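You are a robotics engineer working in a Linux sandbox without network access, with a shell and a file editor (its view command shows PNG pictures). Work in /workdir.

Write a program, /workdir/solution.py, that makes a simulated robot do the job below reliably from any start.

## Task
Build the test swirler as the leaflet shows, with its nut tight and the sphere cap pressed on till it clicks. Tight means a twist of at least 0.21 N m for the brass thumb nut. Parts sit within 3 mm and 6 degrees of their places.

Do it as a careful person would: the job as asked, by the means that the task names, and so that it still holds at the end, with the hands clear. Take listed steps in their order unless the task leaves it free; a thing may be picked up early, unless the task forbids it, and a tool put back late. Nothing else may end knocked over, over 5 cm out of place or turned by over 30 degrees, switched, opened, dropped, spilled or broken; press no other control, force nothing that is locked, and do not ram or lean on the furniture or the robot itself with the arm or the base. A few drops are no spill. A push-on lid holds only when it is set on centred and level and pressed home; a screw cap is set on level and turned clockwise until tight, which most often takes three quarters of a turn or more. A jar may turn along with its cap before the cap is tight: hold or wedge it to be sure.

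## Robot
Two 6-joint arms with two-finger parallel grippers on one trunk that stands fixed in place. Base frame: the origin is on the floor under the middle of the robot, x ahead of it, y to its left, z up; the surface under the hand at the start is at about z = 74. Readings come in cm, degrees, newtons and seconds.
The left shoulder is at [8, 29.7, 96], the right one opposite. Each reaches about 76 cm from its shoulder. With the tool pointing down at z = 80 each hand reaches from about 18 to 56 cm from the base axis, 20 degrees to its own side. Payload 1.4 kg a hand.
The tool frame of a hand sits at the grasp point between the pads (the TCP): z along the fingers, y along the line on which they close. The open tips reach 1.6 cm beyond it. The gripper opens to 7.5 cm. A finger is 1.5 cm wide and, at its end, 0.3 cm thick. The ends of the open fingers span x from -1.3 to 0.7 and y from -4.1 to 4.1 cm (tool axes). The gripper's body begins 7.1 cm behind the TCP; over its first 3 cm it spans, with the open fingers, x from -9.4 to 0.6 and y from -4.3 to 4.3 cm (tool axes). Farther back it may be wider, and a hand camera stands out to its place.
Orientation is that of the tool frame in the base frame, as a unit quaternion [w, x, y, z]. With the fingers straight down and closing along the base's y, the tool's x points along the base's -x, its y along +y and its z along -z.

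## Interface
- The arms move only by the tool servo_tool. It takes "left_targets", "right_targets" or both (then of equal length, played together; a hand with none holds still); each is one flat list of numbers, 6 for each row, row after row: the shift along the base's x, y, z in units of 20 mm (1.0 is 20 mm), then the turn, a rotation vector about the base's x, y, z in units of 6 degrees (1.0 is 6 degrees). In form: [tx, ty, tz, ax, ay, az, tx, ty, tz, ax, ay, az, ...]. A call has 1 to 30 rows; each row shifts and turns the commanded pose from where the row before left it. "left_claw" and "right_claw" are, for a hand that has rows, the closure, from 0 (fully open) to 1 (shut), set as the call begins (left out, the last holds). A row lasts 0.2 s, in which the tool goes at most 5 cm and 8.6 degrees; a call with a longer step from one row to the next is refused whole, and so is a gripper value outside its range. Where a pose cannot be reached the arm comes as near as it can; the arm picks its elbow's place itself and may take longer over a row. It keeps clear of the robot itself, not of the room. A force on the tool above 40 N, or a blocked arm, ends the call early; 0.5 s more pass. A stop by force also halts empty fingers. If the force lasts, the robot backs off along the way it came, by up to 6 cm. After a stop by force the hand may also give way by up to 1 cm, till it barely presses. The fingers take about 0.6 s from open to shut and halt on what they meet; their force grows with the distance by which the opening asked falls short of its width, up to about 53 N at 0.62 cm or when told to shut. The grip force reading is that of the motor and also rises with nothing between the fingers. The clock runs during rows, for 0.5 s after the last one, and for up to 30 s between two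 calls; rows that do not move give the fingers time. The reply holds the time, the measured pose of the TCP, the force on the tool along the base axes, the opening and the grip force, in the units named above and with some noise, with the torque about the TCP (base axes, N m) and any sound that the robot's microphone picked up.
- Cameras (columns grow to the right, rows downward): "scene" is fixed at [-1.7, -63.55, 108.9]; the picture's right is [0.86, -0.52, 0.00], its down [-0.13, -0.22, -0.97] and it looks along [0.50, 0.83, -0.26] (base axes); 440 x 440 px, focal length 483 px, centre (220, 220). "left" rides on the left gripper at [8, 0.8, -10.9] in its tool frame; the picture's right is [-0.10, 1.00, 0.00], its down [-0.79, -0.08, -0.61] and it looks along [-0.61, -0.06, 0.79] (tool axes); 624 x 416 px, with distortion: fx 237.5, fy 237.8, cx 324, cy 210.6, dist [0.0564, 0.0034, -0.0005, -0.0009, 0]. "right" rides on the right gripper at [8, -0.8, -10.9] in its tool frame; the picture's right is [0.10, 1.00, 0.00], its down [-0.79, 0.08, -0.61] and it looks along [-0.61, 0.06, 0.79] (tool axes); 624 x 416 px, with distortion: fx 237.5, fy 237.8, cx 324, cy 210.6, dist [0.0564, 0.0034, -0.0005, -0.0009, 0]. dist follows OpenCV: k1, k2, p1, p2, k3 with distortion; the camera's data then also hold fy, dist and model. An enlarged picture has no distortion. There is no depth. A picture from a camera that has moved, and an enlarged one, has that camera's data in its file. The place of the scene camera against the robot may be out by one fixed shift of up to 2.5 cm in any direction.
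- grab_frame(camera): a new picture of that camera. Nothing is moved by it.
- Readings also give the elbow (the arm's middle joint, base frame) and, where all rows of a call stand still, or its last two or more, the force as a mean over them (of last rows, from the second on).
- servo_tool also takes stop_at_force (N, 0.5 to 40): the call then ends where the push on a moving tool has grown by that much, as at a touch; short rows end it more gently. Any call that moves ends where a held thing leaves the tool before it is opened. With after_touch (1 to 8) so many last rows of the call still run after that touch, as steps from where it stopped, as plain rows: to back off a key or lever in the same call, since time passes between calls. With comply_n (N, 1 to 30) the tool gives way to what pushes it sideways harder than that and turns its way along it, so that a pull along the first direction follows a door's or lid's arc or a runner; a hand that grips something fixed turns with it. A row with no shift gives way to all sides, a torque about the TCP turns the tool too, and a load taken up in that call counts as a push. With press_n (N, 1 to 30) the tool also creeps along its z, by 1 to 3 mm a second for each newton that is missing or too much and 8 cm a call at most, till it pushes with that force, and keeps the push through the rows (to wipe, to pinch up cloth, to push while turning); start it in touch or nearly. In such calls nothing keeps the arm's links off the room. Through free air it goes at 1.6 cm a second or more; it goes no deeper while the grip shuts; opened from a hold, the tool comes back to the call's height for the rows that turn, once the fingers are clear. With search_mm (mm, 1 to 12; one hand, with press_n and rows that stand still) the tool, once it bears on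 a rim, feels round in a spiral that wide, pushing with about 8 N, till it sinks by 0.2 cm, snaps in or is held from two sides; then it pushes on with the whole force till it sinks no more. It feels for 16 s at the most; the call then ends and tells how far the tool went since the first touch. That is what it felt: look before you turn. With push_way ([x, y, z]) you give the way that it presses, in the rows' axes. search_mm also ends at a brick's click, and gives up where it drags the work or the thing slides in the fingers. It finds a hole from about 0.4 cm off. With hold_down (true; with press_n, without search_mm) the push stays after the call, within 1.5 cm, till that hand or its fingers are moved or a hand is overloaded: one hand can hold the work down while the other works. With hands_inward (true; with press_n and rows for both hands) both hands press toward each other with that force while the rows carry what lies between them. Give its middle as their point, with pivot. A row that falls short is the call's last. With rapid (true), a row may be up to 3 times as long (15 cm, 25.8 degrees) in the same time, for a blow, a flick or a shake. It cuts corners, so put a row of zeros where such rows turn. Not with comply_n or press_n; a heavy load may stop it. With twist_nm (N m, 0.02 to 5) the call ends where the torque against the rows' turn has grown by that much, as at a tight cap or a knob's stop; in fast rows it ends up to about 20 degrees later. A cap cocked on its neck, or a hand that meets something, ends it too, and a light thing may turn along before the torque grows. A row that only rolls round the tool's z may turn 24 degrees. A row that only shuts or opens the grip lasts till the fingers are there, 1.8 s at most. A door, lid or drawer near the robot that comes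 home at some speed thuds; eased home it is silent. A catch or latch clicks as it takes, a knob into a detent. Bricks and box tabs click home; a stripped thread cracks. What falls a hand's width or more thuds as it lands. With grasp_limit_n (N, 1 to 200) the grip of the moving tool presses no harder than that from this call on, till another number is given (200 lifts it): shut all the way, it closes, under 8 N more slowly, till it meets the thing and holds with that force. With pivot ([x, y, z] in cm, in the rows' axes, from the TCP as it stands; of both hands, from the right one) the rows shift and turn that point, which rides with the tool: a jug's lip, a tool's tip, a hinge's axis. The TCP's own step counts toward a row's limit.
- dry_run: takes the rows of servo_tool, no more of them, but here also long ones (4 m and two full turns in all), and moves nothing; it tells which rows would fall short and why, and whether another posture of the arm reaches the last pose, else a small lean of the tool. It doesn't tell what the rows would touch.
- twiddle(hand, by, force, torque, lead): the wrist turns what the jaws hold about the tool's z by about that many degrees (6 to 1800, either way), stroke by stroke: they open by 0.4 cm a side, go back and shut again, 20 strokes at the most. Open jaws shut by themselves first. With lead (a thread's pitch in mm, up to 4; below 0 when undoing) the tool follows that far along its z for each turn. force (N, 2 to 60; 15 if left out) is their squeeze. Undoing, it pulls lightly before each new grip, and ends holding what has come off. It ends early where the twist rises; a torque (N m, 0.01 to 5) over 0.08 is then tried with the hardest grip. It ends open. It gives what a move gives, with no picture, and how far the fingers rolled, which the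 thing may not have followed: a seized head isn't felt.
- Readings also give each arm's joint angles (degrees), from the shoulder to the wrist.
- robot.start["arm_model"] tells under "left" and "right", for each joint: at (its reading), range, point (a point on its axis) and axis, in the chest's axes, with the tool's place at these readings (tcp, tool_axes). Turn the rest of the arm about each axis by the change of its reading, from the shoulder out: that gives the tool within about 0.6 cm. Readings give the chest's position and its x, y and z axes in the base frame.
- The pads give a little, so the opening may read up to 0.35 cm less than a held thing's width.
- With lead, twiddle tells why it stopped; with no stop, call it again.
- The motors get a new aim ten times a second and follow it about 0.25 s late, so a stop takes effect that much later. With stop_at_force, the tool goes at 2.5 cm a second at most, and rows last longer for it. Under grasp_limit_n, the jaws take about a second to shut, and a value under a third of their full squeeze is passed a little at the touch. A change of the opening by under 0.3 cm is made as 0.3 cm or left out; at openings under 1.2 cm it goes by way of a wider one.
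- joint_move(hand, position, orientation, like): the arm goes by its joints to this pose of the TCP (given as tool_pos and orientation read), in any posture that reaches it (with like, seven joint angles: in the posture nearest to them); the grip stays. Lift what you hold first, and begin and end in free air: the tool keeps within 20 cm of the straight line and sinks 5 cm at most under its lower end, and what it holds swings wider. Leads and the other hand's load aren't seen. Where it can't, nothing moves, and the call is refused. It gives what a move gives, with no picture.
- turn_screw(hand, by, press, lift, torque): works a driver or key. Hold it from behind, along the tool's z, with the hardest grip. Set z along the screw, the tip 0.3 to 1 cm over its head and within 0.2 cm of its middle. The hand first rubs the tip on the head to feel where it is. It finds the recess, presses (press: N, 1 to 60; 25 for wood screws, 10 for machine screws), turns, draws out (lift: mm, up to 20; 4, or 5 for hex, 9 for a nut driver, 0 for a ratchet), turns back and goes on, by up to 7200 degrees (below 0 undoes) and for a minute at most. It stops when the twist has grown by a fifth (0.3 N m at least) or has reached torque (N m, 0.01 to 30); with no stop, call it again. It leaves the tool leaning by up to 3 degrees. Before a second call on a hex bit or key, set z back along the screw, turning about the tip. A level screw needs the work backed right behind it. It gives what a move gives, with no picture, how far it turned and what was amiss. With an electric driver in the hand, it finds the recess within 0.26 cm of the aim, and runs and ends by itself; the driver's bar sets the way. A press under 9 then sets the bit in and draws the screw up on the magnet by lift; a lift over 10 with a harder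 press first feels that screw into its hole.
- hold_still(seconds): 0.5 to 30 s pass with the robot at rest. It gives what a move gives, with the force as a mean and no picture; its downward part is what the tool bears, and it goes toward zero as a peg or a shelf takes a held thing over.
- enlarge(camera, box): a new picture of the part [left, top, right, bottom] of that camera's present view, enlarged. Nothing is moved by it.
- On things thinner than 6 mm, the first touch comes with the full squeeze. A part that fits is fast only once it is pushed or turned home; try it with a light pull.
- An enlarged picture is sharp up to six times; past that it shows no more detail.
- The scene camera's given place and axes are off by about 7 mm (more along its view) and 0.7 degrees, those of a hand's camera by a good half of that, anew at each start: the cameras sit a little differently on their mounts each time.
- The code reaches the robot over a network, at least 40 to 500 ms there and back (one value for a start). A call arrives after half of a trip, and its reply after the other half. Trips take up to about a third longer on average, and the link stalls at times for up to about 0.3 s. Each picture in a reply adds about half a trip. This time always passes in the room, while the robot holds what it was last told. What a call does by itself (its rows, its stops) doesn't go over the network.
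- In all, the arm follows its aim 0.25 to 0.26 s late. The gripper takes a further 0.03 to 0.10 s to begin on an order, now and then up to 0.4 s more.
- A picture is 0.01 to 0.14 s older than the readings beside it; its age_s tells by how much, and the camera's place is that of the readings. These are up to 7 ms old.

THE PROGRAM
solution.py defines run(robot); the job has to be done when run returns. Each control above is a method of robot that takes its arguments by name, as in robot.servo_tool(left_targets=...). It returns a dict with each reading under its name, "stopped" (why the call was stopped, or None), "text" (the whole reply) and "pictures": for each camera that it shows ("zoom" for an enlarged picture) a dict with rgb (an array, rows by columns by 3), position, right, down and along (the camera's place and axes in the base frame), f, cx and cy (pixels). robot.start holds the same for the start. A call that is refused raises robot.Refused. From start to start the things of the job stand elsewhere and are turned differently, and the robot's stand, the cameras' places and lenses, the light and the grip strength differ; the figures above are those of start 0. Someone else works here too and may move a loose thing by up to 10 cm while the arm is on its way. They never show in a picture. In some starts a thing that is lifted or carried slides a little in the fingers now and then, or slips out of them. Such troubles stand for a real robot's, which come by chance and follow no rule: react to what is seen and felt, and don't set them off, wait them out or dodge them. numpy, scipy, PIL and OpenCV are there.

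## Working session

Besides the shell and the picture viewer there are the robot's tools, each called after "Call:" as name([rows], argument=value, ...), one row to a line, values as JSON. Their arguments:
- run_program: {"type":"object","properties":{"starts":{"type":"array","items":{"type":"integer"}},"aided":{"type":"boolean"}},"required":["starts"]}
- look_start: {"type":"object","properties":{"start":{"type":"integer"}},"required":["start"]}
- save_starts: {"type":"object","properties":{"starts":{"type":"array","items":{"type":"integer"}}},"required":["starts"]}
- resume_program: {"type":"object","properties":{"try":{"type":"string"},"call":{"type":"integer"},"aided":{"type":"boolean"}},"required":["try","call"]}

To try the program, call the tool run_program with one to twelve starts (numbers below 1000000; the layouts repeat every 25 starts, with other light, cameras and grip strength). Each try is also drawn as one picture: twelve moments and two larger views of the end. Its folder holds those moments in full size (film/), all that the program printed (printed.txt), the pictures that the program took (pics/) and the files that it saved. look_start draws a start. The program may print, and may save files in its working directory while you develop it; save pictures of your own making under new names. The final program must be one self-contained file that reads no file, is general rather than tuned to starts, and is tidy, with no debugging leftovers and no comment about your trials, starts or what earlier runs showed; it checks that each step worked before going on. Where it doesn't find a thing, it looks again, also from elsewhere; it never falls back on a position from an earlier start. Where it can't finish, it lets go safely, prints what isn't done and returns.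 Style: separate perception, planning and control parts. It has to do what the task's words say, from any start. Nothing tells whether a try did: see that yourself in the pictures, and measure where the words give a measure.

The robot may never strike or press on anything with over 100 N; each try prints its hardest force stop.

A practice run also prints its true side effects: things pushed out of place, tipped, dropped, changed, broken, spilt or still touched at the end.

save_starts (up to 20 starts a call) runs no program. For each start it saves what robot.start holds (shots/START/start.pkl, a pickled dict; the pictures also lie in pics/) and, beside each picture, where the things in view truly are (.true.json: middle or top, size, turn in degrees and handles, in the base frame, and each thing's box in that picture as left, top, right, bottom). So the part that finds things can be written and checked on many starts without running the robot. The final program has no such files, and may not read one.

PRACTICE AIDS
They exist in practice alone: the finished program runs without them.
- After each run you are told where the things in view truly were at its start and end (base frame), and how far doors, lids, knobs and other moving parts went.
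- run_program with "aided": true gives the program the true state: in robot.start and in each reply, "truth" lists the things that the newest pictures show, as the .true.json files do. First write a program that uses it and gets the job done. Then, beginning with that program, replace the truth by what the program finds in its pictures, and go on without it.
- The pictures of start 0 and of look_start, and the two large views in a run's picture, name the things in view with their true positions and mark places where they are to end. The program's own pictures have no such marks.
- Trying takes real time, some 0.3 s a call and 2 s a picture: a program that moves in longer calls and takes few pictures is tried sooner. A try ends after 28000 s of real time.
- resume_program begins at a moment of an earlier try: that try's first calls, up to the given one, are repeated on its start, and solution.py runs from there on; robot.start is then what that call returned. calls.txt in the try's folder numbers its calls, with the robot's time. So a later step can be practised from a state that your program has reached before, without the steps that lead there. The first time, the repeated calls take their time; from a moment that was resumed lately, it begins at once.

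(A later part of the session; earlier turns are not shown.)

```bash
cd /workdir; cat src/g_calib.py src/h_survey.py src/i_eyes.py
```

```text
# =============================================================================
# Perception: where the hands and their cameras truly are
# =============================================================================

def carried_over(T):
    """Turns a small step in the frame of pose T into the same step in T's parent frame."""
    R = T[:3, :3]
    lever = np.cross(np.eye(3), T[:3, 3]) * np.pi / 180
    return np.block([[R, lever @ R], [np.zeros((3, 3)), R]])


class Calibration:
    """A Kalman filter for the arms' joint offsets and sag and the cameras' mounts.

    It learns from pictures of the fingers and of the back plate, whose place it also tracks.
    """

    ARM_DOUBT = [2.0] * 6 + [0, 0.05, 0.1, 0.15, 0.25, 0] + [0.5] * 3 + [0.7] * 3
    PLATE = slice(36, 39)
    UNMODELLED = np.diag(np.repeat([0.06, 0.12], 3) ** 2)

    def __init__(self, chains, mounts):
        self.chains, self.mounts = chains, mounts
        self.state = np.zeros(39)
        self.spread = np.diag(np.square(self.ARM_DOUBT * 2 + [0] * 3))

    def _terms(self, hand, state):
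        state = self.state if state is None else state
        return state[:36].reshape(2, 3, 6)[HANDS.index(hand)]

    def mount(self, hand, state=None):
        return self.mounts[hand] @ from_step(self._terms(hand, state)[2])

    def tool(self, hand, read, state=None):
        """The true pose of a tool that is read at the given pose."""
        chain, (offsets, sag, _) = self.chains[hand], self._terms(hand, state)
        q = chain.joints(read)
        return chain.forward(q + offsets + sag * chain.loads(q))

    def reading(self, hand, tool):
        """The pose that is read when the tool truly has the given one."""
        chain, (offsets, sag, _) = self.chains[hand], self._terms(hand, None)
        q = chain.joints(tool) - offsets
        return chain.forward(q - sag * chain.loads(q))

    def joints(self, hand, tools):
        """The joint readings, sag aside, for a stack of true poses."""
        return self.chains[hand].joints(tools) - self._terms(hand, None)[0]

    def camera(self, hand, read, state=None):
        return self.tool(hand, read, state) @ self.mount(hand, state)

    def plate(self, state=None):
        x, y, yaw = (self.state if state is None else state)[self.PLATE]
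        return shift(x, y, TABLE) @ turn(z=yaw)

    def put_plate(self, T):
        """Forgets where the plate was; it is now near the given pose."""
        self.state[self.PLATE] = T[0, 3], T[1, 3], heading(T[:3, 0])
        self.spread[self.PLATE, :] = self.spread[:, self.PLATE] = 0
        self.spread[self.PLATE, self.PLATE] = np.diag(np.square([5.0, 5.0, 20.0]))

    def learn_fingers(self, hand, seen, information):
        """seen: the tool's pose in the camera's frame."""
        return self._update(lambda state: inv(self.mount(hand, state)), seen, information)

    def learn_plate(self, hand, read, seen, information):
        """seen: the plate's pose in the camera's frame, with any of its slots as the first."""
        off = heading((inv(self.plate()) @ self.camera(hand, read) @ seen)[:3, 0])
        spin = turn(z=wrap(off, 40) - off)
        seen, information = seen @ spin, carried_over(spin).T @ information @ carried_over(spin)
        return self._update(lambda state: inv(self.camera(hand, read, state)) @ self.plate(state),
                            seen, information)

    def _update(self, expected, seen, information):
        """Takes the sighting in, unless it is too far from what was expected."""
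        from_camera = carried_over(inv(seen))
        noise = inv(information + 1e-4 * np.eye(6)) + from_camera @ self.UNMODELLED @ from_camera.T
        state = self.state
        for _ in range(2):
            miss = [to_step(inv(expected(state + d)) @ seen)
                    for d in np.vstack([np.zeros(39), 1e-3 * np.eye(39)])]
            H = (miss[0] - np.array(miss[1:])).T / 1e-3
            innovation = miss[0] + H @ (state - self.state)
            weight = inv(H @ self.spread @ H.T + noise)
            gain = self.spread @ H.T @ weight
            state = self.state + gain @ innovation
        note('  surprise', innovation @ weight @ innovation)
        if innovation @ weight @ innovation > 50:
            return False
        self.state, self.spread = state, self.spread - gain @ H @ self.spread
        return True


# =============================================================================
# Perception: the table top as a whole
# =============================================================================

class Grid:
    """Square cells over the table; rows run along the base's x, columns along its y."""

    LOW, HIGH = np.array([10.0, -62.0]), np.array([90.0, 66.0])

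    def __init__(self, cell):
        self.cell = cell
        self.shape = tuple(((self.HIGH - self.LOW) / cell).astype(int))
        self.spots = self.LOW + cell * np.dstack(np.indices(self.shape))

    def index(self, spots):
        cells = np.round((spots[..., :2] - self.LOW) / self.cell).astype(int)
        return tuple(np.moveaxis(np.clip(cells, 0, np.subtract(self.shape, 1)), -1, 0))

    def cover(self, points):
        """The cells under the convex hull of some points."""
        corners = np.round((points[:, :2] - self.LOW) / self.cell).astype(np.int32)[:, ::-1]
        return cv2.fillConvexPoly(np.zeros(self.shape, np.uint8), cv2.convexHull(corners.copy()), 1) > 0

    def away(self, cells):
        """From each cell to the nearest of the given ones."""
        return distance_transform_edt(~cells) * self.cell


class View:
    """A whole picture with each pixel named by its colour, judged against the table's."""

    # Log ratios of red and of blue to green, less those of the table.
    TINTS = {'table': (0, 0), 'grey': (0.13, 0.10), 'red': (1.25, -0.07),
             'blue': (-0.33, 0.62), 'brass': (0.37, -0.87)}
    NAMES = list(TINTS) + ['other', 'hidden']

    def __init__(self, picture, hand, read, hidden):
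        """hidden: sets of points whose hulls block the view."""
        self.picture, self.hand, self.read = picture, hand, read
        blocked = np.zeros(picture.rgb.shape[:2], np.uint8)
        for points in hidden:
            cv2.fillConvexPoly(blocked, cv2.convexHull(picture.pixels(points).astype(np.int32)), 1)
        blocked = cv2.dilate(blocked, np.ones((15, 15), np.uint8)) > 0
        self.names = np.where(blocked, self.NAMES.index('hidden'), 0).astype(np.uint8)
        tones = np.log(cv2.GaussianBlur(picture.rgb.astype(np.float32), (0, 0), 1.0) + 8)
        tones = np.dstack([tones[..., 0] - tones[..., 1], tones[..., 2] - tones[..., 1], tones[..., 1]])
        tones -= self._table_tone(tones)
        misses = norm(tones[:, :, None, :2] - np.array(list(self.TINTS.values()), np.float32), axis=-1)
        table = ((misses[..., 0] < 0.08) & (tones[..., 2] > -0.9)).astype(np.uint8)
        table = cv2.morphologyEx(cv2.medianBlur(table, 3), cv2.MORPH_OPEN, np.ones((3, 3), np.uint8))
        misses[..., 0] = np.inf
        names = np.where(misses.min(2) < 0.45, misses.argmin(2), self.NAMES.index('other'))
        self.names[~blocked] = np.where(table, 0, names)[~blocked]
        self.brightness = tones[..., 2]

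    def _table_tone(self, tones):
        """The commonest of the greener tones in the middle of the table."""
        spots = np.array(list(itertools.product(range(30, 62), range(-25, 38), [TABLE])))
        seen, pixels = self.look(spots)
        found = tones[pixels][seen]
        found = found[found[:, :2].sum(1) < np.percentile(found[:, :2].sum(1), 70)]
        near = norm(found[:, None, :2] - found[::10, :2], axis=2) < 0.04
        return np.median(found[near[:, near.sum(0).argmax()]], 0)

    def look(self, points):
        """Which points are in view, and their pixels as array indices."""
        ahead = apply(inv(self.picture.camera), points)
        pixels = self.picture.pixels(points)
        seen = self.picture.shows(pixels) & (ahead[..., 2] > 0.4 * norm(ahead, axis=-1))
        columns, rows = np.moveaxis(np.where(seen[..., None], np.round(pixels), 0).astype(int), -1, 0)
        return seen & (self.names[rows, columns] != self.NAMES.index('hidden')), (rows, columns)


class Survey:
    """Some views laid over each other on the table's plane."""

    GRID = Grid(0.25)
    BRIGHTNESS = {'black': (-9, -0.3), 'dark': (-0.8, 0.15), 'light': (-0.1, 9)}

    def __init__(self, views):
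        self.views = views
        points = np.dstack([self.GRID.spots, np.full(self.GRID.shape, TABLE + 0.5)])
        self.counts = np.zeros((len(View.NAMES),) + self.GRID.shape, np.float32)
        self.brightness = np.zeros(self.GRID.shape, np.float32)
        for view in views:
            seen, pixels = view.look(points)
            weight = seen * (30 / norm(points - view.picture.camera[:3, 3], axis=2)) ** 4
            for index, counts in enumerate(self.counts):
                counts += weight * (view.names[pixels] == index)
            self.brightness += weight * view.brightness[pixels]
        self.total = self.counts.sum(0)

    def _mean(self, values, kernel):
        def blurred(image):
            return cv2.filter2D(image.astype(np.float32), -1, kernel / kernel.sum())
        return blurred(values / (self.total + 1e-6)) / np.maximum(blurred(self.total > 0), 0.8)

    def _kernels(self, points):
        """A footprint round its middle, and a band round that."""
        cell = self.GRID.cell
        half = int((norm(points, axis=1).max() + 2) / cell)
        inside = np.zeros((2 * half + 1,) * 2, np.uint8)
        corners = cv2.convexHull(np.round(16 * (points[:, ::-1] / cell + half)).astype(np.int32))
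        cv2.fillConvexPoly(inside, corners, 1, shift=4)
        away = distance_transform_edt(1 - inside) * cell
        return inside.astype(np.float32), ((away > 0.3) & (away < 1.4)).astype(np.float32)

    def candidates(self, kind, least=0.2):
        """Scores and poses of the patches that have this kind's colour and outline, best first."""
        grey = kind.colour in self.BRIGHTNESS
        table, counts = self.counts[[0, View.NAMES.index('grey' if grey else kind.colour)]]
        low, high = self.BRIGHTNESS.get(kind.colour, (-9, 9))
        best, chosen, poses = np.zeros(self.GRID.shape), np.zeros(self.GRID.shape, int), []
        for rest in kind.rests:
            for T in [turn(z=angle) @ rest for angle in kind.headings(rest)]:
                inside, band = self._kernels(apply(T, kind.points)[:, :2])
                brightness = self._mean(self.brightness, inside)
                outline = self._mean(self.total - table, inside) + self._mean(table, band) - 1
                score = (outline * np.minimum(self._mean(counts, inside) / 0.6, 1) ** 2
                         * (brightness > low) * (brightness < high))
                chosen[score > best] = len(poses)
                best = np.maximum(best, score)
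                poses.append(T)
        found = []
        while best.max() > least and len(found) < 6:
            cell = np.unravel_index(best.argmax(), best.shape)
            spot = self.GRID.spots[cell]
            found.append((best[cell], shift(*spot, TABLE) @ poses[chosen[cell]]))
            best[norm(self.GRID.spots - spot, axis=2) < kind.radius + 1] = 0
        return found

    def surroundings(self, things):
        """All but the given things, as high as the lowest sight lines to the table that pass over it."""
        grid = Surroundings.GRID
        table = (self.counts[0] > 0.25 * self.total)[self.GRID.index(grid.spots)]
        for thing in things:
            table |= grid.away(grid.cover(apply(thing.pose, thing.kind.points))) < 1.2
        patches = label(table)[0]
        table = patches == np.bincount(patches[table]).argmax()
        table = ~binary_opening(~table, np.ones((2, 2)), border_value=1)
        heights = np.where(table, 0.0, Surroundings.TOP)
        for height in np.r_[1:12, 12:Surroundings.TOP:2]:
            undecided = heights > height
            points = np.c_[grid.spots[undecided], np.full(undecided.sum(), TABLE + height)]
            passes = 0
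            for view in self.views:
                seen, pixels = view.look(points)
                eye = view.picture.camera[:3, 3]
                lands = eye + (points - eye) * (eye[2] - TABLE) / max(eye[2] - TABLE - height, 0.1)
                passes = passes | (seen & (view.names[pixels] == 0) & table[grid.index(lands)])
            heights[undecided] = np.where(passes, height, Surroundings.TOP)
        heights = np.minimum(heights, Surroundings.UNSEEN)
        room = grid.cover(np.vstack([grid.spots[table], grid.LOW, (grid.LOW[0], AIRSPACE[1])]))
        heights[room & (grid.spots[..., 0] < 36) & (table.cumsum(0) == 0)] = 0
        return Surroundings(table, heights)


class Surroundings:
    """The walls and other people's things, as a height map."""

    GRID, TOP = Grid(0.5), 36.0
    UNSEEN = np.where((GRID.spots < AIRSPACE[:2]).all(-1), AIRSPACE[2] - TABLE, TOP)

    def __init__(self, table=np.zeros(GRID.shape, bool), heights=UNSEEN):
        self.table, self.heights = table, heights
        self.table_room = self.GRID.away(~table)
        solid = np.arange(0, self.TOP, self.GRID.cell) < heights[..., None]
        self.field = (self.GRID.cell * distance_transform_edt(~solid)).astype(np.float32)

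    def room_on_table(self, spots):
        return self.table_room[self.GRID.index(spots)]

    def distance(self, points):
        level = np.clip((points[..., 2] - TABLE) / self.GRID.cell, 0, self.field.shape[2] - 1)
        return self.field[(*self.GRID.index(points), level.astype(int))] - self.GRID.cell


# =============================================================================
# Perception: measuring things from close by
# =============================================================================

class Eyes:
    GOOD, SURE = 0.45, 0.55  # shares of a shape's edges that have to be found

    def __init__(self, world, calibration):
        self.world, self.calibration = world, calibration

    def close_up(self, arm, thing, slack, sinking=0.0):
        points = apply(thing.pose, thing.kind.points)
        return arm.picture(np.vstack([points + unit(points - thing.middle) * slack, points - sinking * UP]))

    def view(self, arm):
        """A whole picture, sorted by colour."""
        picture, tool = arm.picture(), arm.pose
        hidden = [apply(tool @ T, part.corners) for part, T, _ in hand_shape(arm.gap).members]
        hidden += [apply(thing.pose, thing.kind.points) for thing in self.world.carried_by(arm)]
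        return View(picture, arm.hand, arm.read, hidden)

    def survey(self, views):
        for view in views:
            view.picture.camera = self.calibration.camera(view.hand, view.read)
        return Survey(views)

    def fingers(self, arm, doubt):
        """Learns from the fingers how the camera sits on the hand."""
        picture = arm.picture(apply(arm.pose, list(itertools.product([0], (-4.5, 4.5), (-3, 3)))))
        picture.camera = self.calibration.mount(arm.hand)
        sight = -unit(picture.camera[:3, 3]) * doubt[2]
        fit = max((Fit(picture, finger_edges(arm.gap), shift(*sight * k), doubt) for k in (0, -0.7, 0.7, -1.4, 1.4)),
                  key=lambda fit: fit.support)
        shown(picture, fit, 'fingers', to_step(fit.pose))
        return fit.support > 0.65 and self.calibration.learn_fingers(
            arm.hand, inv(picture.camera) @ fit.pose, fit.information)

    def sight_plate(self, arm, rough, anew=False):
        """Learns from the plate where the camera is; anew, also where the plate is."""
        plate = self.world.plate
        picture = self.close_up(arm, plate, 4 if rough else 1)
        fit = self.fit(arm, picture, [plate], plate.pose,
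                       *(((2, 2, 1, 2.5, 2.5, 4), range(-15, 16, 10)) if rough else ((0.5, 0.5, 0.5, 1, 1, 1.5),)))
        if fit.support < self.SURE:
            return not rough and self.sight_plate(arm, True)
        if anew:
            self.calibration.put_plate(fit.pose)
        learnt = self.calibration.learn_plate(arm.hand, arm.read, inv(picture.camera) @ fit.pose, fit.information)
        plate.put(self.calibration.plate())
        return learnt

    def covers(self, arm, picture, own):
        """What may stand between the camera and these things."""
        eye, near = picture.camera[:3, 3], []
        sight = own[0].middle - eye
        for other in self.world.things:
            share = np.clip((other.middle - eye) @ sight / (sight @ sight), 0, 1)
            if other not in own and (norm(eye + share * sight - other.middle)
                                     < other.kind.reach + own[0].kind.reach):
                near.append((other.kind.shape, other.pose))
        return Group([(hand_shape(arm.gap + 0.25), arm.pose)] + near)

    @staticmethod
    def body(things, frame):
        return Group([(thing.kind.shape, inv(frame) @ thing.pose) for thing in things])

    def fit(self, arm, picture, own, frame, doubt, turns=(0,)):
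        """Fits some things as one body; doubt and the turns to try count in the given frame."""
        shape, covers = self.body(own, frame), self.covers(arm, picture, own)
        best = max((Fit(picture, shape, frame @ turn(z=angle), doubt, covers) for angle in turns),
                   key=lambda fit: fit.support)
        best.motion = best.pose @ inv(frame)
        shown(picture, best, own[0].kind.name, best.step)
        return best

    def standing(self, arm, thing, picture=None, without=None, doubt=(0.6, 0.6, 0.2, 0.4, 0.4, 2), turns=(0,)):
        """A thing on the table as it is seen from here; None if it isn't about where it was."""
        picture = picture or self.close_up(arm, thing, 1.5)
        own = [part for part in [thing] + self.world.carried_by(thing) if part is not without]
        frame = shift(*thing.middle[:2], TABLE)
        fit = self.fit(arm, picture, own, frame, doubt, turns)
        if fit.support < self.GOOD:
            return None
        seen = fit.motion @ thing.pose
        level = shift(*fit.pose[:2, 3], TABLE) @ turn(z=heading(fit.pose[:3, 0]))
        thing.put(level @ inv(frame) @ thing.pose)
        return seen

    def identify(self, arm, thing):
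        """Tells whether a thing is truly about where a survey put it, and how it is turned."""
        if thing.kind is PLATE:
            turns = range(0, 360 if self.world.carried_by(thing) else 40, 10)
        elif len(thing.kind.headings(thing.pose)) > 1:
            turns = (0, -10, 10, 180, 170, 190)
        else:
            turns = (0,)
        picture = self.close_up(arm, thing, 2.5)
        return self.standing(arm, thing, picture, doubt=(1, 1, 0.2, 0.4, 0.4, 4), turns=turns) is not None

    def locate(self, arm, thing):
        """Like standing, but also for a thing in a host."""
        if thing.host is None:
            return self.standing(arm, thing)
        seen = self.standing(arm, thing.host, self.close_up(arm, thing, 3.5))
        return None if seen is None else seen @ thing.local

    def held(self, arm, thing):
        """Measures how a thing sits in the fingers; False if it isn't seen there."""
        picture, own = self.close_up(arm, thing, 1.0, sinking=1.5), [thing] + self.world.carried_by(thing)
        frame = arm.pose @ shift(z=PAD)
        shape, covers = self.body(own, frame), self.covers(arm, picture, own)
        method = EdgeOnFit if thing.kind is VANE and arm.gap < 1 else GripFit
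        fits = [method(picture, shape, frame, covers)]
        fits += [method(picture, shape, guess, covers) for guess in fits[0].other_guesses()]
        fit = max(fits, key=lambda fit: fit.support * fit.likelihood(to_step(inv(frame) @ fit.pose)))
        note('  options', *[np.r_[f.support, to_step(inv(frame) @ f.pose)[[0, 2, 4]]] for f in fits])
        if method is EdgeOnFit and fit.support >= self.GOOD / 2:
            fit = Fit(picture, shape, fit.pose, (0, 0.04, 0, 0.4, 0, 0.4), covers)
        shown(picture, fit, 'held ' + thing.kind.name, to_step(inv(frame) @ fit.pose))
        if fit.support < self.GOOD:
            return False
        thing.put(fit.pose @ inv(frame) @ thing.pose, arm)
        return True

    def seated(self, arm, thing):
        """How far (a step) a thing is from where it was put in its host; None if it isn't seen."""
        picture = self.close_up(arm, thing, 3.5)
        host = self.standing(arm, thing.host, picture, without=thing)
        if host is None:
            return None
        true_place = thing.host.pose
        thing.host.put(host)
        fit = self.fit(arm, picture, [thing], thing.pose, (0.1, 0.1, 0.3, 1.5, 1.5, 1.5))
        thing.host.put(true_place)
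        return fit.step if fit.support >= self.GOOD else None
```

```bash
cd /workdir; cat src/k_plan.py src/l_strategy.py
```

```text
# =============================================================================
# Planning: clearance, routes, and how to take a part from one place to another
# =============================================================================

def straight(A, B, stride=2.0):
    """Poses along the straight line from A to B, without A."""
    step = difference(A, B)
    count = int(np.ceil(max(norm(step[:3]) / stride, norm(step[3:]) / 7, 1e-6)))
    return [moved(A, step * k / count) for k in range(1, count + 1)]


def raised(T, height):
    return shift(z=height) @ T


class World:
    """The kit's things and their surroundings, as obstacles."""

    FAR = 3.0

    def __init__(self):
        self.things = [Thing(kind) for kind in (PLATE, RACK, HUB, SHROUD, PLUG, COLLAR, NUT, CAP)]
        self.plate, self.rack = self.things[:2]
        for slot in RACK_SLOTS:
            self.things.append(Thing(VANE))
            self.things[-1].put(self.rack.pose @ slot @ SUNK, self.rack)
        self.surroundings = Surroundings()

    def all(self, kind):
        return [thing for thing in self.things if thing.kind is kind]

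    def carried_by(self, host):
        """All that goes where the host goes."""
        direct = [thing for thing in self.things if thing.host is host]
        return direct + [other for thing in direct for other in self.carried_by(thing)]

    @contextmanager
    def supposing(self, thing, place):
        """Lets a thing be somewhere else for a while."""
        before = thing.host, thing.local
        thing.put(place)
        try:
            yield
        finally:
            thing.host, thing.local = before

    def room_on_table(self, spots, without):
        """From each spot to the nearest outline of a thing or of the free table."""
        outlines = np.vstack([apply(thing.pose, thing.kind.points)[:, :2] for thing in self.things
                              if thing.host is None and thing not in without])
        return np.minimum(cKDTree(outlines).query(spots)[0], self.surroundings.room_on_table(spots))

    def unclaimed(self, spot):
        """Whether nothing that is known stands at a spot on the table."""
        mapped = self.surroundings.table.any()
        return ((not mapped or self.surroundings.room_on_table(spot) > 0)
                and all(thing.kind.shape.distance(apply(inv(thing.pose), spot + 0.5 * UP)) > 0
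                        and norm((thing.middle - spot)[:2]) > 0.7 * thing.kind.radius
                        for thing in self.things if thing.host is None))

    def distance(self, points, without=()):
        """From each point to the nearest thing, up to FAR."""
        flat = points.reshape(-1, 3)
        low, high = flat.min(0), flat.max(0)
        nearest = np.minimum(self.surroundings.distance(flat), self.FAR)
        for thing in self.things:
            if thing in without:
                continue
            middle, reach = thing.middle, thing.kind.reach + self.FAR
            if norm(np.clip(middle, low, high) - middle) < reach:
                near = np.flatnonzero(((flat - middle) ** 2).sum(1) < reach ** 2)
                found = thing.kind.shape.distance(apply(inv(thing.pose), flat[near]))
                nearest[near] = np.minimum(nearest[near], found)
        return nearest.reshape(points.shape[:-1])

    def clearance(self, tools, points, margins=0.0, without=()):
        """For each tool pose: the room between its points and the things, and the table."""
        tools = np.asarray(tools)
        spread = points @ tools[:, :3, :3].transpose(0, 2, 1) + tools[:, None, :3, 3]
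        return ((self.distance(spread, without) - margins).min(1),
                (spread[..., 2] - TABLE - margins).min(1))


Transfer = namedtuple('Transfer', 'cost hand thing grip')
Target = namedtuple('Target', 'host places travel spinning', defaults=[True])  # in the host's frame


def places_of(target, kind):
    """All poses in which a part of this kind fills the target, in its host's frame."""
    symmetries = kind.symmetries if target.spinning else [np.eye(4)]
    return np.array([place @ S for place in target.places for S in symmetries])


def grip_on(arm, thing):
    return Grip(inv(thing.local), arm.gap, 0)


def frame_of(target):
    return np.eye(4) if target.host is None else target.host.pose


class Planner:
    JOINT_ROOM = 3.0
    ROOM = 1.5  # kept round the hand on its way
    APPROACH = 3.5  # the hand comes straight down from this high
    HOVER = 1.5  # a part is lined up this high over the mouth of its seat
    OPENING, LETTING_GO = 1.4, 0.8  # the gap beyond a part's width
    AT_HOME = box((-13, 30), (-9, 9), (-40, 3))  # the space that a waiting arm takes, in its tool's frame

    def __init__(self, world, calibration):
        self.world, self.calibration = world, calibration
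        self.random = np.random.default_rng(0)

    def joint_room(self, hand, tools):
        return self.calibration.chains[hand].margin(self.calibration.joints(hand, tools))

    def home(self, hand):
        """Where an arm waits; the right one, which does less of the work, swings well aside."""
        swing = turn(z=-30 if hand == 'right' else 0)
        return shift(*self.calibration.chains[hand].base) @ swing @ shift(19, 0, 98) @ POINTING_DOWN

    def room_to_other_arm(self, hand, tools, points):
        back = inv(self.home(other_hand(hand))) @ np.asarray(tools)
        return self.AT_HOME.distance(points @ back[:, :3, :3].transpose(0, 2, 1) + back[:, None, :3, 3]).min(1)

    def room(self, hand, tools, points, margins, without=()):
        """For each tool pose: how far its points are from all else, the other arm at home included."""
        return np.min([self.room_to_other_arm(hand, tools, points),
                       *self.world.clearance(tools, points, margins, without)], 0)

    def viewpoints(self, hand, target, points, margins, without=()):
        """Free poses, drawn by chance, from which the hand's camera sees a point; the nearest first."""
        eyes = self.random.uniform((18, -36, 98), (56, 36, 113), (2500, 3))
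        eyes = eyes[np.argsort(norm(eyes - target, axis=1))[:700]]
        ahead = heading(target[:2] - self.calibration.chains[hand].base)
        tools = np.array([aimed(eye, target, ahead + self.random.uniform(-100, 100)) for eye in eyes])
        tools = tools[self.joint_room(hand, tools) > 8]
        tools = tools[(tools[:, 2] @ np.c_[points, np.ones(len(points))].T).min(1) > AIRSPACE[2] + 2]
        if len(tools) == 0:
            return tools
        return tools[self.room(hand, tools, points[::2], margins[::2], without) > 1]

    def varied(self, hand, tools, count):
        """Some of the poses, with joint angles as unlike as can be; a middling one first."""
        q = self.calibration.joints(hand, tools) / [1, 1, 1, 1, 1, 3]
        chosen = [np.argmin(norm(q - q.mean(0), axis=1))]
        while len(chosen) < count:
            chosen.append(np.argmax(norm(q[:, None] - q[chosen], axis=2).min(1)))
        return tools[chosen[:1] + sorted(chosen[1:], key=lambda i: q[i, 5])]

    def stroke(self, hand, tool, gap, without):
        """The longest free clockwise turn of an upright tool: its first and last angle from the given pose."""
        angles = np.arange(360, -361, -4)
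        tools = np.array([tool @ turn(z=-angle) for angle in angles])
        free = ((self.joint_room(hand, tools) > self.JOINT_ROOM)
                & (self.joint_room(hand, raised(tools, self.APPROACH)) > 0)
                & (self.room(hand, tools, hand_points(gap), HAND_MARGINS, without) > 0.1))
        runs = label(free)[0]
        if not runs.any():
            return None
        longest = angles[runs == np.bincount(runs[free]).argmax()]
        return longest[0], longest[-1]

    def posture_costs(self, hand, tools, rise):
        """How awkward each tool pose is; infinite if it, or the way up from it, is out of reach."""
        room = np.minimum(self.joint_room(hand, tools), self.joint_room(hand, raised(tools, rise)))
        roll = np.nan_to_num(self.calibration.joints(hand, tools)[:, 5])
        cost = (np.degrees(np.arccos(np.clip(-tools[:, 2, 2], -1, 1))) / 50 + 3 * abs(tools[:, 2, 1])
                + np.maximum(15 - room, 0) / 12 + abs(roll) / 300)
        return np.where(room > self.JOINT_ROOM, cost, np.inf)

    def best_pose(self, hand, tools, rise, gap, without, least=0.08):
        """The cost and index of the best of some tool poses, to be left straight upward."""
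        costs, best = self.posture_costs(hand, tools, rise), (np.inf, None)
        heights = np.linspace(0, rise, 2 + int(rise / 3))
        for i in np.argsort(costs):
            if costs[i] >= best[0]:
                break
            way = [raised(tools[i], h) for h in heights]
            things, table = self.world.clearance(way, hand_points(gap), HAND_MARGINS, without)
            if (min(things.min(), table.min()) > least
                    and self.room_to_other_arm(hand, way, PALM_POINTS).min() > self.ROOM):
                best = min(best, (costs[i] + 1.5 * max(0, 1 - things.min()) ** 2, i), key=lambda b: b[0])
        return best

    def placing(self, hand, thing, grip, target, least=0.08):
        """The cost of the best place in the target for a part held so, and that place."""
        places = places_of(target, thing.kind)
        cost, i = self.best_pose(hand, frame_of(target) @ places @ grip.pose, target.travel + self.HOVER,
                                 grip.width + self.LETTING_GO, [thing] + self.world.carried_by(thing), least)
        return cost, None if i is None else places[i]

    def transfer(self, things, target, hands=HANDS):
        """The best way to take one of the things into the target in one grip; None if there is none."""
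        kind, options = things[0].kind, []
        places = frame_of(target) @ places_of(target, kind)
        grips, symmetries = kind.grips, kind.symmetries
        if not target.spinning:
            grips = [grip._replace(pose=S @ grip.pose) for grip in grips for S in symmetries]
            symmetries = np.eye(4)[None]
        for hand, grip in itertools.product(hands, grips):
            fixed = grip.cost + 0.5 * hands.index(hand)
            placing = self.posture_costs(hand, places @ grip.pose, target.travel + self.HOVER).min()
            for thing in things:
                tools = thing.pose @ symmetries @ grip.pose
                least = fixed + placing + self.posture_costs(hand, tools, self.APPROACH).min()
                options.append((least, fixed, hand, thing, grip, tools))
        best, placings = Transfer(np.inf, None, None, None), {}
        for least, fixed, hand, thing, grip, tools in sorted(options, key=lambda option: option[0]):
            if least >= best.cost:
                break
            key = hand, id(grip)
            if key not in placings:
                placings[key] = self.placing(hand, thing, grip, target)[0]
            if fixed + placings[key] < best.cost:
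                cost, i = self.best_pose(hand, tools, self.APPROACH, grip.width + self.OPENING, [thing])
                if fixed + placings[key] + cost < best.cost:
                    best = Transfer(fixed + placings[key] + cost, hand, thing,
                                    grip._replace(pose=symmetries[i] @ grip.pose))
        return None if best.hand is None else best

    def peering(self, hand, hover, kind):
        """A pose near hover from which the camera sees past the part in the hand."""
        ahead = unit(hover[:3, 0] * [1, 1, 0])
        for angle in (180, 135, -135, 90, -90, 0) if kind is SHROUD else ():
            aside = shift(*(turn(z=angle)[:3, :3] @ ahead * 7)) @ hover
            if self.joint_room(hand, aside) > 1:
                return aside
        return max((raised(hover, -drop) for drop in (0, 1.5)), key=lambda T: min(self.joint_room(hand, T), 1))

    def sweep(self, hand, A, B):
        """Poses on the way from A to B with all joints turning evenly, without A."""
        chain = self.calibration.chains[hand]
        q0, q1 = chain.joints(A), chain.joints(B)
        fine = [chain.forward(q) for q in np.linspace(q0, q1, 5)]
        steps = np.array([difference(a, b) for a, b in zip(fine, fine[1:])])
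        count = int(np.ceil(4 * max(norm(steps[:, :3], axis=1).max() / 2.5,
                                    norm(steps[:, 3:], axis=1).max() / 7, 1e-6)))
        return [chain.forward(q) for q in np.linspace(q0, q1, count + 1)[1:-1]] + [B]

    def lifted(self, hand, T, height):
        """T brought up to a height, and drawn in toward the arm's base as far as that needs."""
        T = raised(T, max(height - T[2, 3], 0))
        inward = np.r_[unit(self.calibration.chains[hand].base - T[:2, 3]), 0]
        for back in range(0, 16):
            drawn = shift(*(back * inward)) @ T
            if self.joint_room(hand, drawn) > 1:
                return drawn
        return None

    def corners(self, hand, start, goal):
        """Ways to try between two poses: first ever higher arches, then detours."""
        low = max(start[2, 3], goal[2, 3])
        for height in low + np.array([0, 2, 4, 7, 10, 13, 16]):
            yield [start, self.lifted(hand, start, height), self.lifted(hand, goal, height), goal]
        for _ in range(40):
            height = low + self.random.uniform(0, 14)
            detour = moved(between(start, goal, self.random.uniform()),
                           self.random.normal(size=6) * [8, 8, 0, 8, 8, 30])
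            yield [start, *(self.lifted(hand, T, height) for T in (start, detour, goal)), goal]

    def route(self, hand, start, goal, points, margins, without=()):
        """Rows for a free way between two poses, slow where it is tight; None if there is none."""
        room = partial(self.room, hand, points=points, margins=margins, without=without)
        ends, best, least = room([start, goal]), None, 1.0
        for corners in self.corners(hand, start, goal):
            if any(T is None for T in corners):
                continue
            tools = [T for A, B in zip(corners, corners[1:]) if norm(difference(A, B)) > 1e-3
                     for T in self.sweep(hand, A, B)] or [goal]
            fine = np.array([T for A, B in zip([start] + tools, tools) for T in (between(A, B, 0.5), B)])
            away = np.stack([norm(fine[:, :3, 3] - T[:3, 3], axis=1) for T in (start, goal)], 1)
            wanted = np.minimum((ends - 0.15 + 0.15 * np.maximum(away - 5, 0)).min(1), self.ROOM)
            found = room(fine)
            shortfall = (wanted - found).max()
            if shortfall < least and found.min() > min(ends.min() - 0.15, 0.3):
                tight = minimum_filter1d(found, 5) < 0.9 * self.ROOM
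                best, least = list(fine[tight | (np.arange(len(fine)) % 2 == 1)]), shortfall
                if shortfall <= 0:
                    break
        return best


def aimed(eye, target, facing):
    """A tool pose whose camera, at eye, sees the target clear of the fingers."""
    z = unit(np.subtract(target, eye))
    y = unit(np.cross(z, turn(z=facing)[:3, :3] @ [-1, 0, 0]))
    return pose(np.stack([np.cross(y, z), y, z], 1), eye) @ turn(y=16) @ shift(-8, 0, 10.9)


# =============================================================================
# Planning: which move comes next
# =============================================================================

Move = namedtuple('Move', 'transfer target')


class Strategy:
    EASY = 2.2  # a transfer that costs more is worth a move that prepares it
    SPOTS = np.array(list(itertools.product(np.arange(26.0, 52), np.arange(-18.0, 42))))

    def __init__(self, world, planner):
        self.world, self.planner, self.plate = world, planner, world.plate

    def loose(self, kind):
        return [thing for thing in self.world.all(kind) if thing.host is not self.plate]

    def vacant(self, host, places, kind):
        filled = [apply(thing.local, kind.middle) for thing in self.world.all(kind) if thing.host is host]
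        return [place for place in places
                if all(norm(apply(place, kind.middle) - middle) > 1.2 for middle in filled)]

    def seats(self, kind):
        return Target(self.plate, self.vacant(self.plate, kind.seats, kind), kind.travel)

    def next_move(self, kind):
        """The move that puts a part of this kind on the plate, or that prepares for it."""
        settling = self.settle_plate()
        if settling:
            return settling
        things, seats = self.loose(kind), self.seats(kind)
        direct = self.planner.transfer(things, seats)
        if direct is None or direct.cost > self.EASY:
            to_beat = np.inf if direct is None else direct.cost - 0.7
            helping = self.help_vanes(things, to_beat) if kind is VANE else self.relay(things[0], seats, to_beat)
            if helping:
                return helping
        return direct and Move(direct, seats)

    def work_costs(self, spots):
        """How bad spots are for the plate, by the left arm's reach and its room to turn above them."""
        reach = norm(spots - self.planner.calibration.chains['left'].base, axis=-1)
        overhead = self.world.surroundings.distance(np.c_[spots, np.full(len(spots), TABLE + 24)])
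        return np.maximum(reach - 42, 0) + np.maximum(32 - reach, 0) + np.maximum(15 - overhead, 0)

    def settle_plate(self):
        """A move toward having the plate at a good spot for the work; None if it is at one."""
        plate, here = self.plate, self.plate.pose[:2, 3]
        if self.work_costs(here[None])[0] < 2.5:
            return None
        small = [thing for thing in self.world.things if thing.host is None and thing.kind in ORDER]
        spots = self.SPOTS[self.work_costs(self.SPOTS) < 1.5]
        spots = spots[self.world.room_on_table(spots, [plate] + small) > PLATE.radius + 1.2]
        gaps = np.array([norm(spots - thing.middle[:2], axis=1) - thing.kind.radius - PLATE.radius
                         for thing in small] + [np.full(len(spots), 9.0)])
        room = np.minimum(self.world.room_on_table(spots, [plate] + small) - PLATE.radius,
                          np.where(gaps > 1, gaps, 9).min(0))
        costs = (self.work_costs(spots) + 4 * (gaps <= 1).sum(0) + np.maximum(3 - room, 0)
                 + norm(spots - here, axis=1) / 20)
        for i in np.argsort(costs)[:30:3]:
            target = Target(None, [shift(*spots[i], TABLE)], 0)
            blockers = [thing for thing, gap in zip(small, gaps[:, i]) if gap <= 1]
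            move = self.set_aside(blockers[0], spots[i]) if blockers else self.move([plate], target)
            if move:
                return move
        return None

    def move(self, things, target):
        transfer = self.planner.transfer(things, target)
        return transfer and Move(transfer, target)

    def set_aside(self, thing, reserved):
        """Takes a part out of the way of a spot that the plate is to have."""
        for spot in self.free_spots(thing, reserved)[:8]:
            move = self.move([thing], Target(None, [shift(*spot, TABLE) @ thing.kind.rests[0]], 0))
            if move:
                return move
        return None

    def put_away(self, arm, thing):
        """Where a part that is in the hand can be left; None if there is no such place."""
        targets = [Target(None, [shift(*spot, TABLE) @ turn(z=angle) @ rest for rest in thing.kind.rests
                                 for angle in (range(0, 360, 30) if lean(rest) > 1 else [0])], 0)
                   for spot in self.free_spots(thing)[:10]]
        if thing.kind is VANE:
            targets.insert(0, Target(self.world.rack, self.rack_slots(), SLOT_DEPTH))
        for target in targets:
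            if target.places and self.planner.placing(arm.hand, thing, grip_on(arm, thing), target)[1] is not None:
                return target
        return None

    def rack_slots(self):
        return self.vacant(self.world.rack, [slot @ SUNK for slot in RACK_SLOTS], VANE)

    def relay(self, thing, seats, to_beat):
        """Takes a part to a spot on the table from which its seat is easier to reach."""
        best, least = None, np.inf
        for spot in self.free_spots(thing)[:12]:
            for place in [shift(*spot, TABLE) @ turn(z=angle) @ rest for rest in thing.kind.rests
                          for angle in (range(0, 360, 60) if lean(rest) > 1 else [0])]:
                with self.world.supposing(thing, place):
                    onward = self.planner.transfer([thing], seats)
                if onward and onward.cost < min(to_beat, least):
                    target = Target(None, [place], 0)
                    there = self.planner.transfer([thing], target)
                    if there and there.cost + onward.cost < least:
                        best, least = Move(there, target), there.cost + onward.cost
        return best

    def free_spots(self, thing, reserved=None):
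        """Places on the table with room for a thing and the hand round it, the handiest first."""
        grid = self.SPOTS
        room = self.world.room_on_table(grid, [thing]) - thing.kind.radius
        if reserved is not None:
            room = np.minimum(room, norm(grid - reserved, axis=1) - PLATE.radius - thing.kind.radius)
        reach = np.max([norm(grid - chain.base, axis=1) for chain in self.planner.calibration.chains.values()], 0)
        cost = np.maximum(reach - 42, 0) / 5 + np.maximum(5 - room, 0)
        spots = []
        for i in np.argsort(cost):
            if room[i] > 1.5 and all(norm(grid[i] - spot) > 3 for spot in spots):
                spots.append(grid[i])
        return spots

    def plain_cost(self, vane):
        """The cost of taking a vane upright by its faces."""
        grip = VANE.grips[0]
        return self.planner.best_pose('left', vane.pose @ VANE.symmetries @ grip.pose, Planner.APPROACH,
                                      grip.width + Planner.OPENING, [vane])[0]

    def help_vanes(self, vanes, to_beat):
        """Turns the plate if a vane is handy, else takes a vane to a handier slot of the rack."""
        handiest = min(vanes, key=self.plain_cost)
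        if self.plain_cost(handiest) < 1.2:
            return self.turn_plate(handiest, to_beat)
        rack, options = self.world.rack, []
        for slot in self.rack_slots():
            with self.world.supposing(handiest, rack.pose @ slot):
                options.append((self.plain_cost(handiest), slot))
        handy = [slot for cost, slot in options if cost < min(1.2, min(c for c, _ in options) + 0.2)]
        return self.move(vanes, Target(rack, handy, SLOT_DEPTH)) if handy else None

    def turn_plate(self, vane, to_beat):
        """Turns the plate so that most of its vacant slots are easy to reach."""
        plate, grip = self.plate, VANE.grips[0]
        vacant, options = self.seats(VANE).places, []
        for angle in range(-180, 180, 20):
            place = plate.pose @ turn(z=angle)
            with self.world.supposing(plate, place):
                costs = [self.planner.placing('left', vane, grip, Target(plate, [seat], SLOT_DEPTH))[0]
                         for seat in vacant]
            if min(costs) + self.plain_cost(vane) < min(to_beat, self.EASY):
                options.append((np.minimum(costs, 3).sum() + abs(angle) / 400, place))
        for _, place in sorted(options, key=lambda option: option[0]):
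            move = self.move([plate], Target(None, [place], 0, spinning=False))
            if move:
                return move
        return None
```

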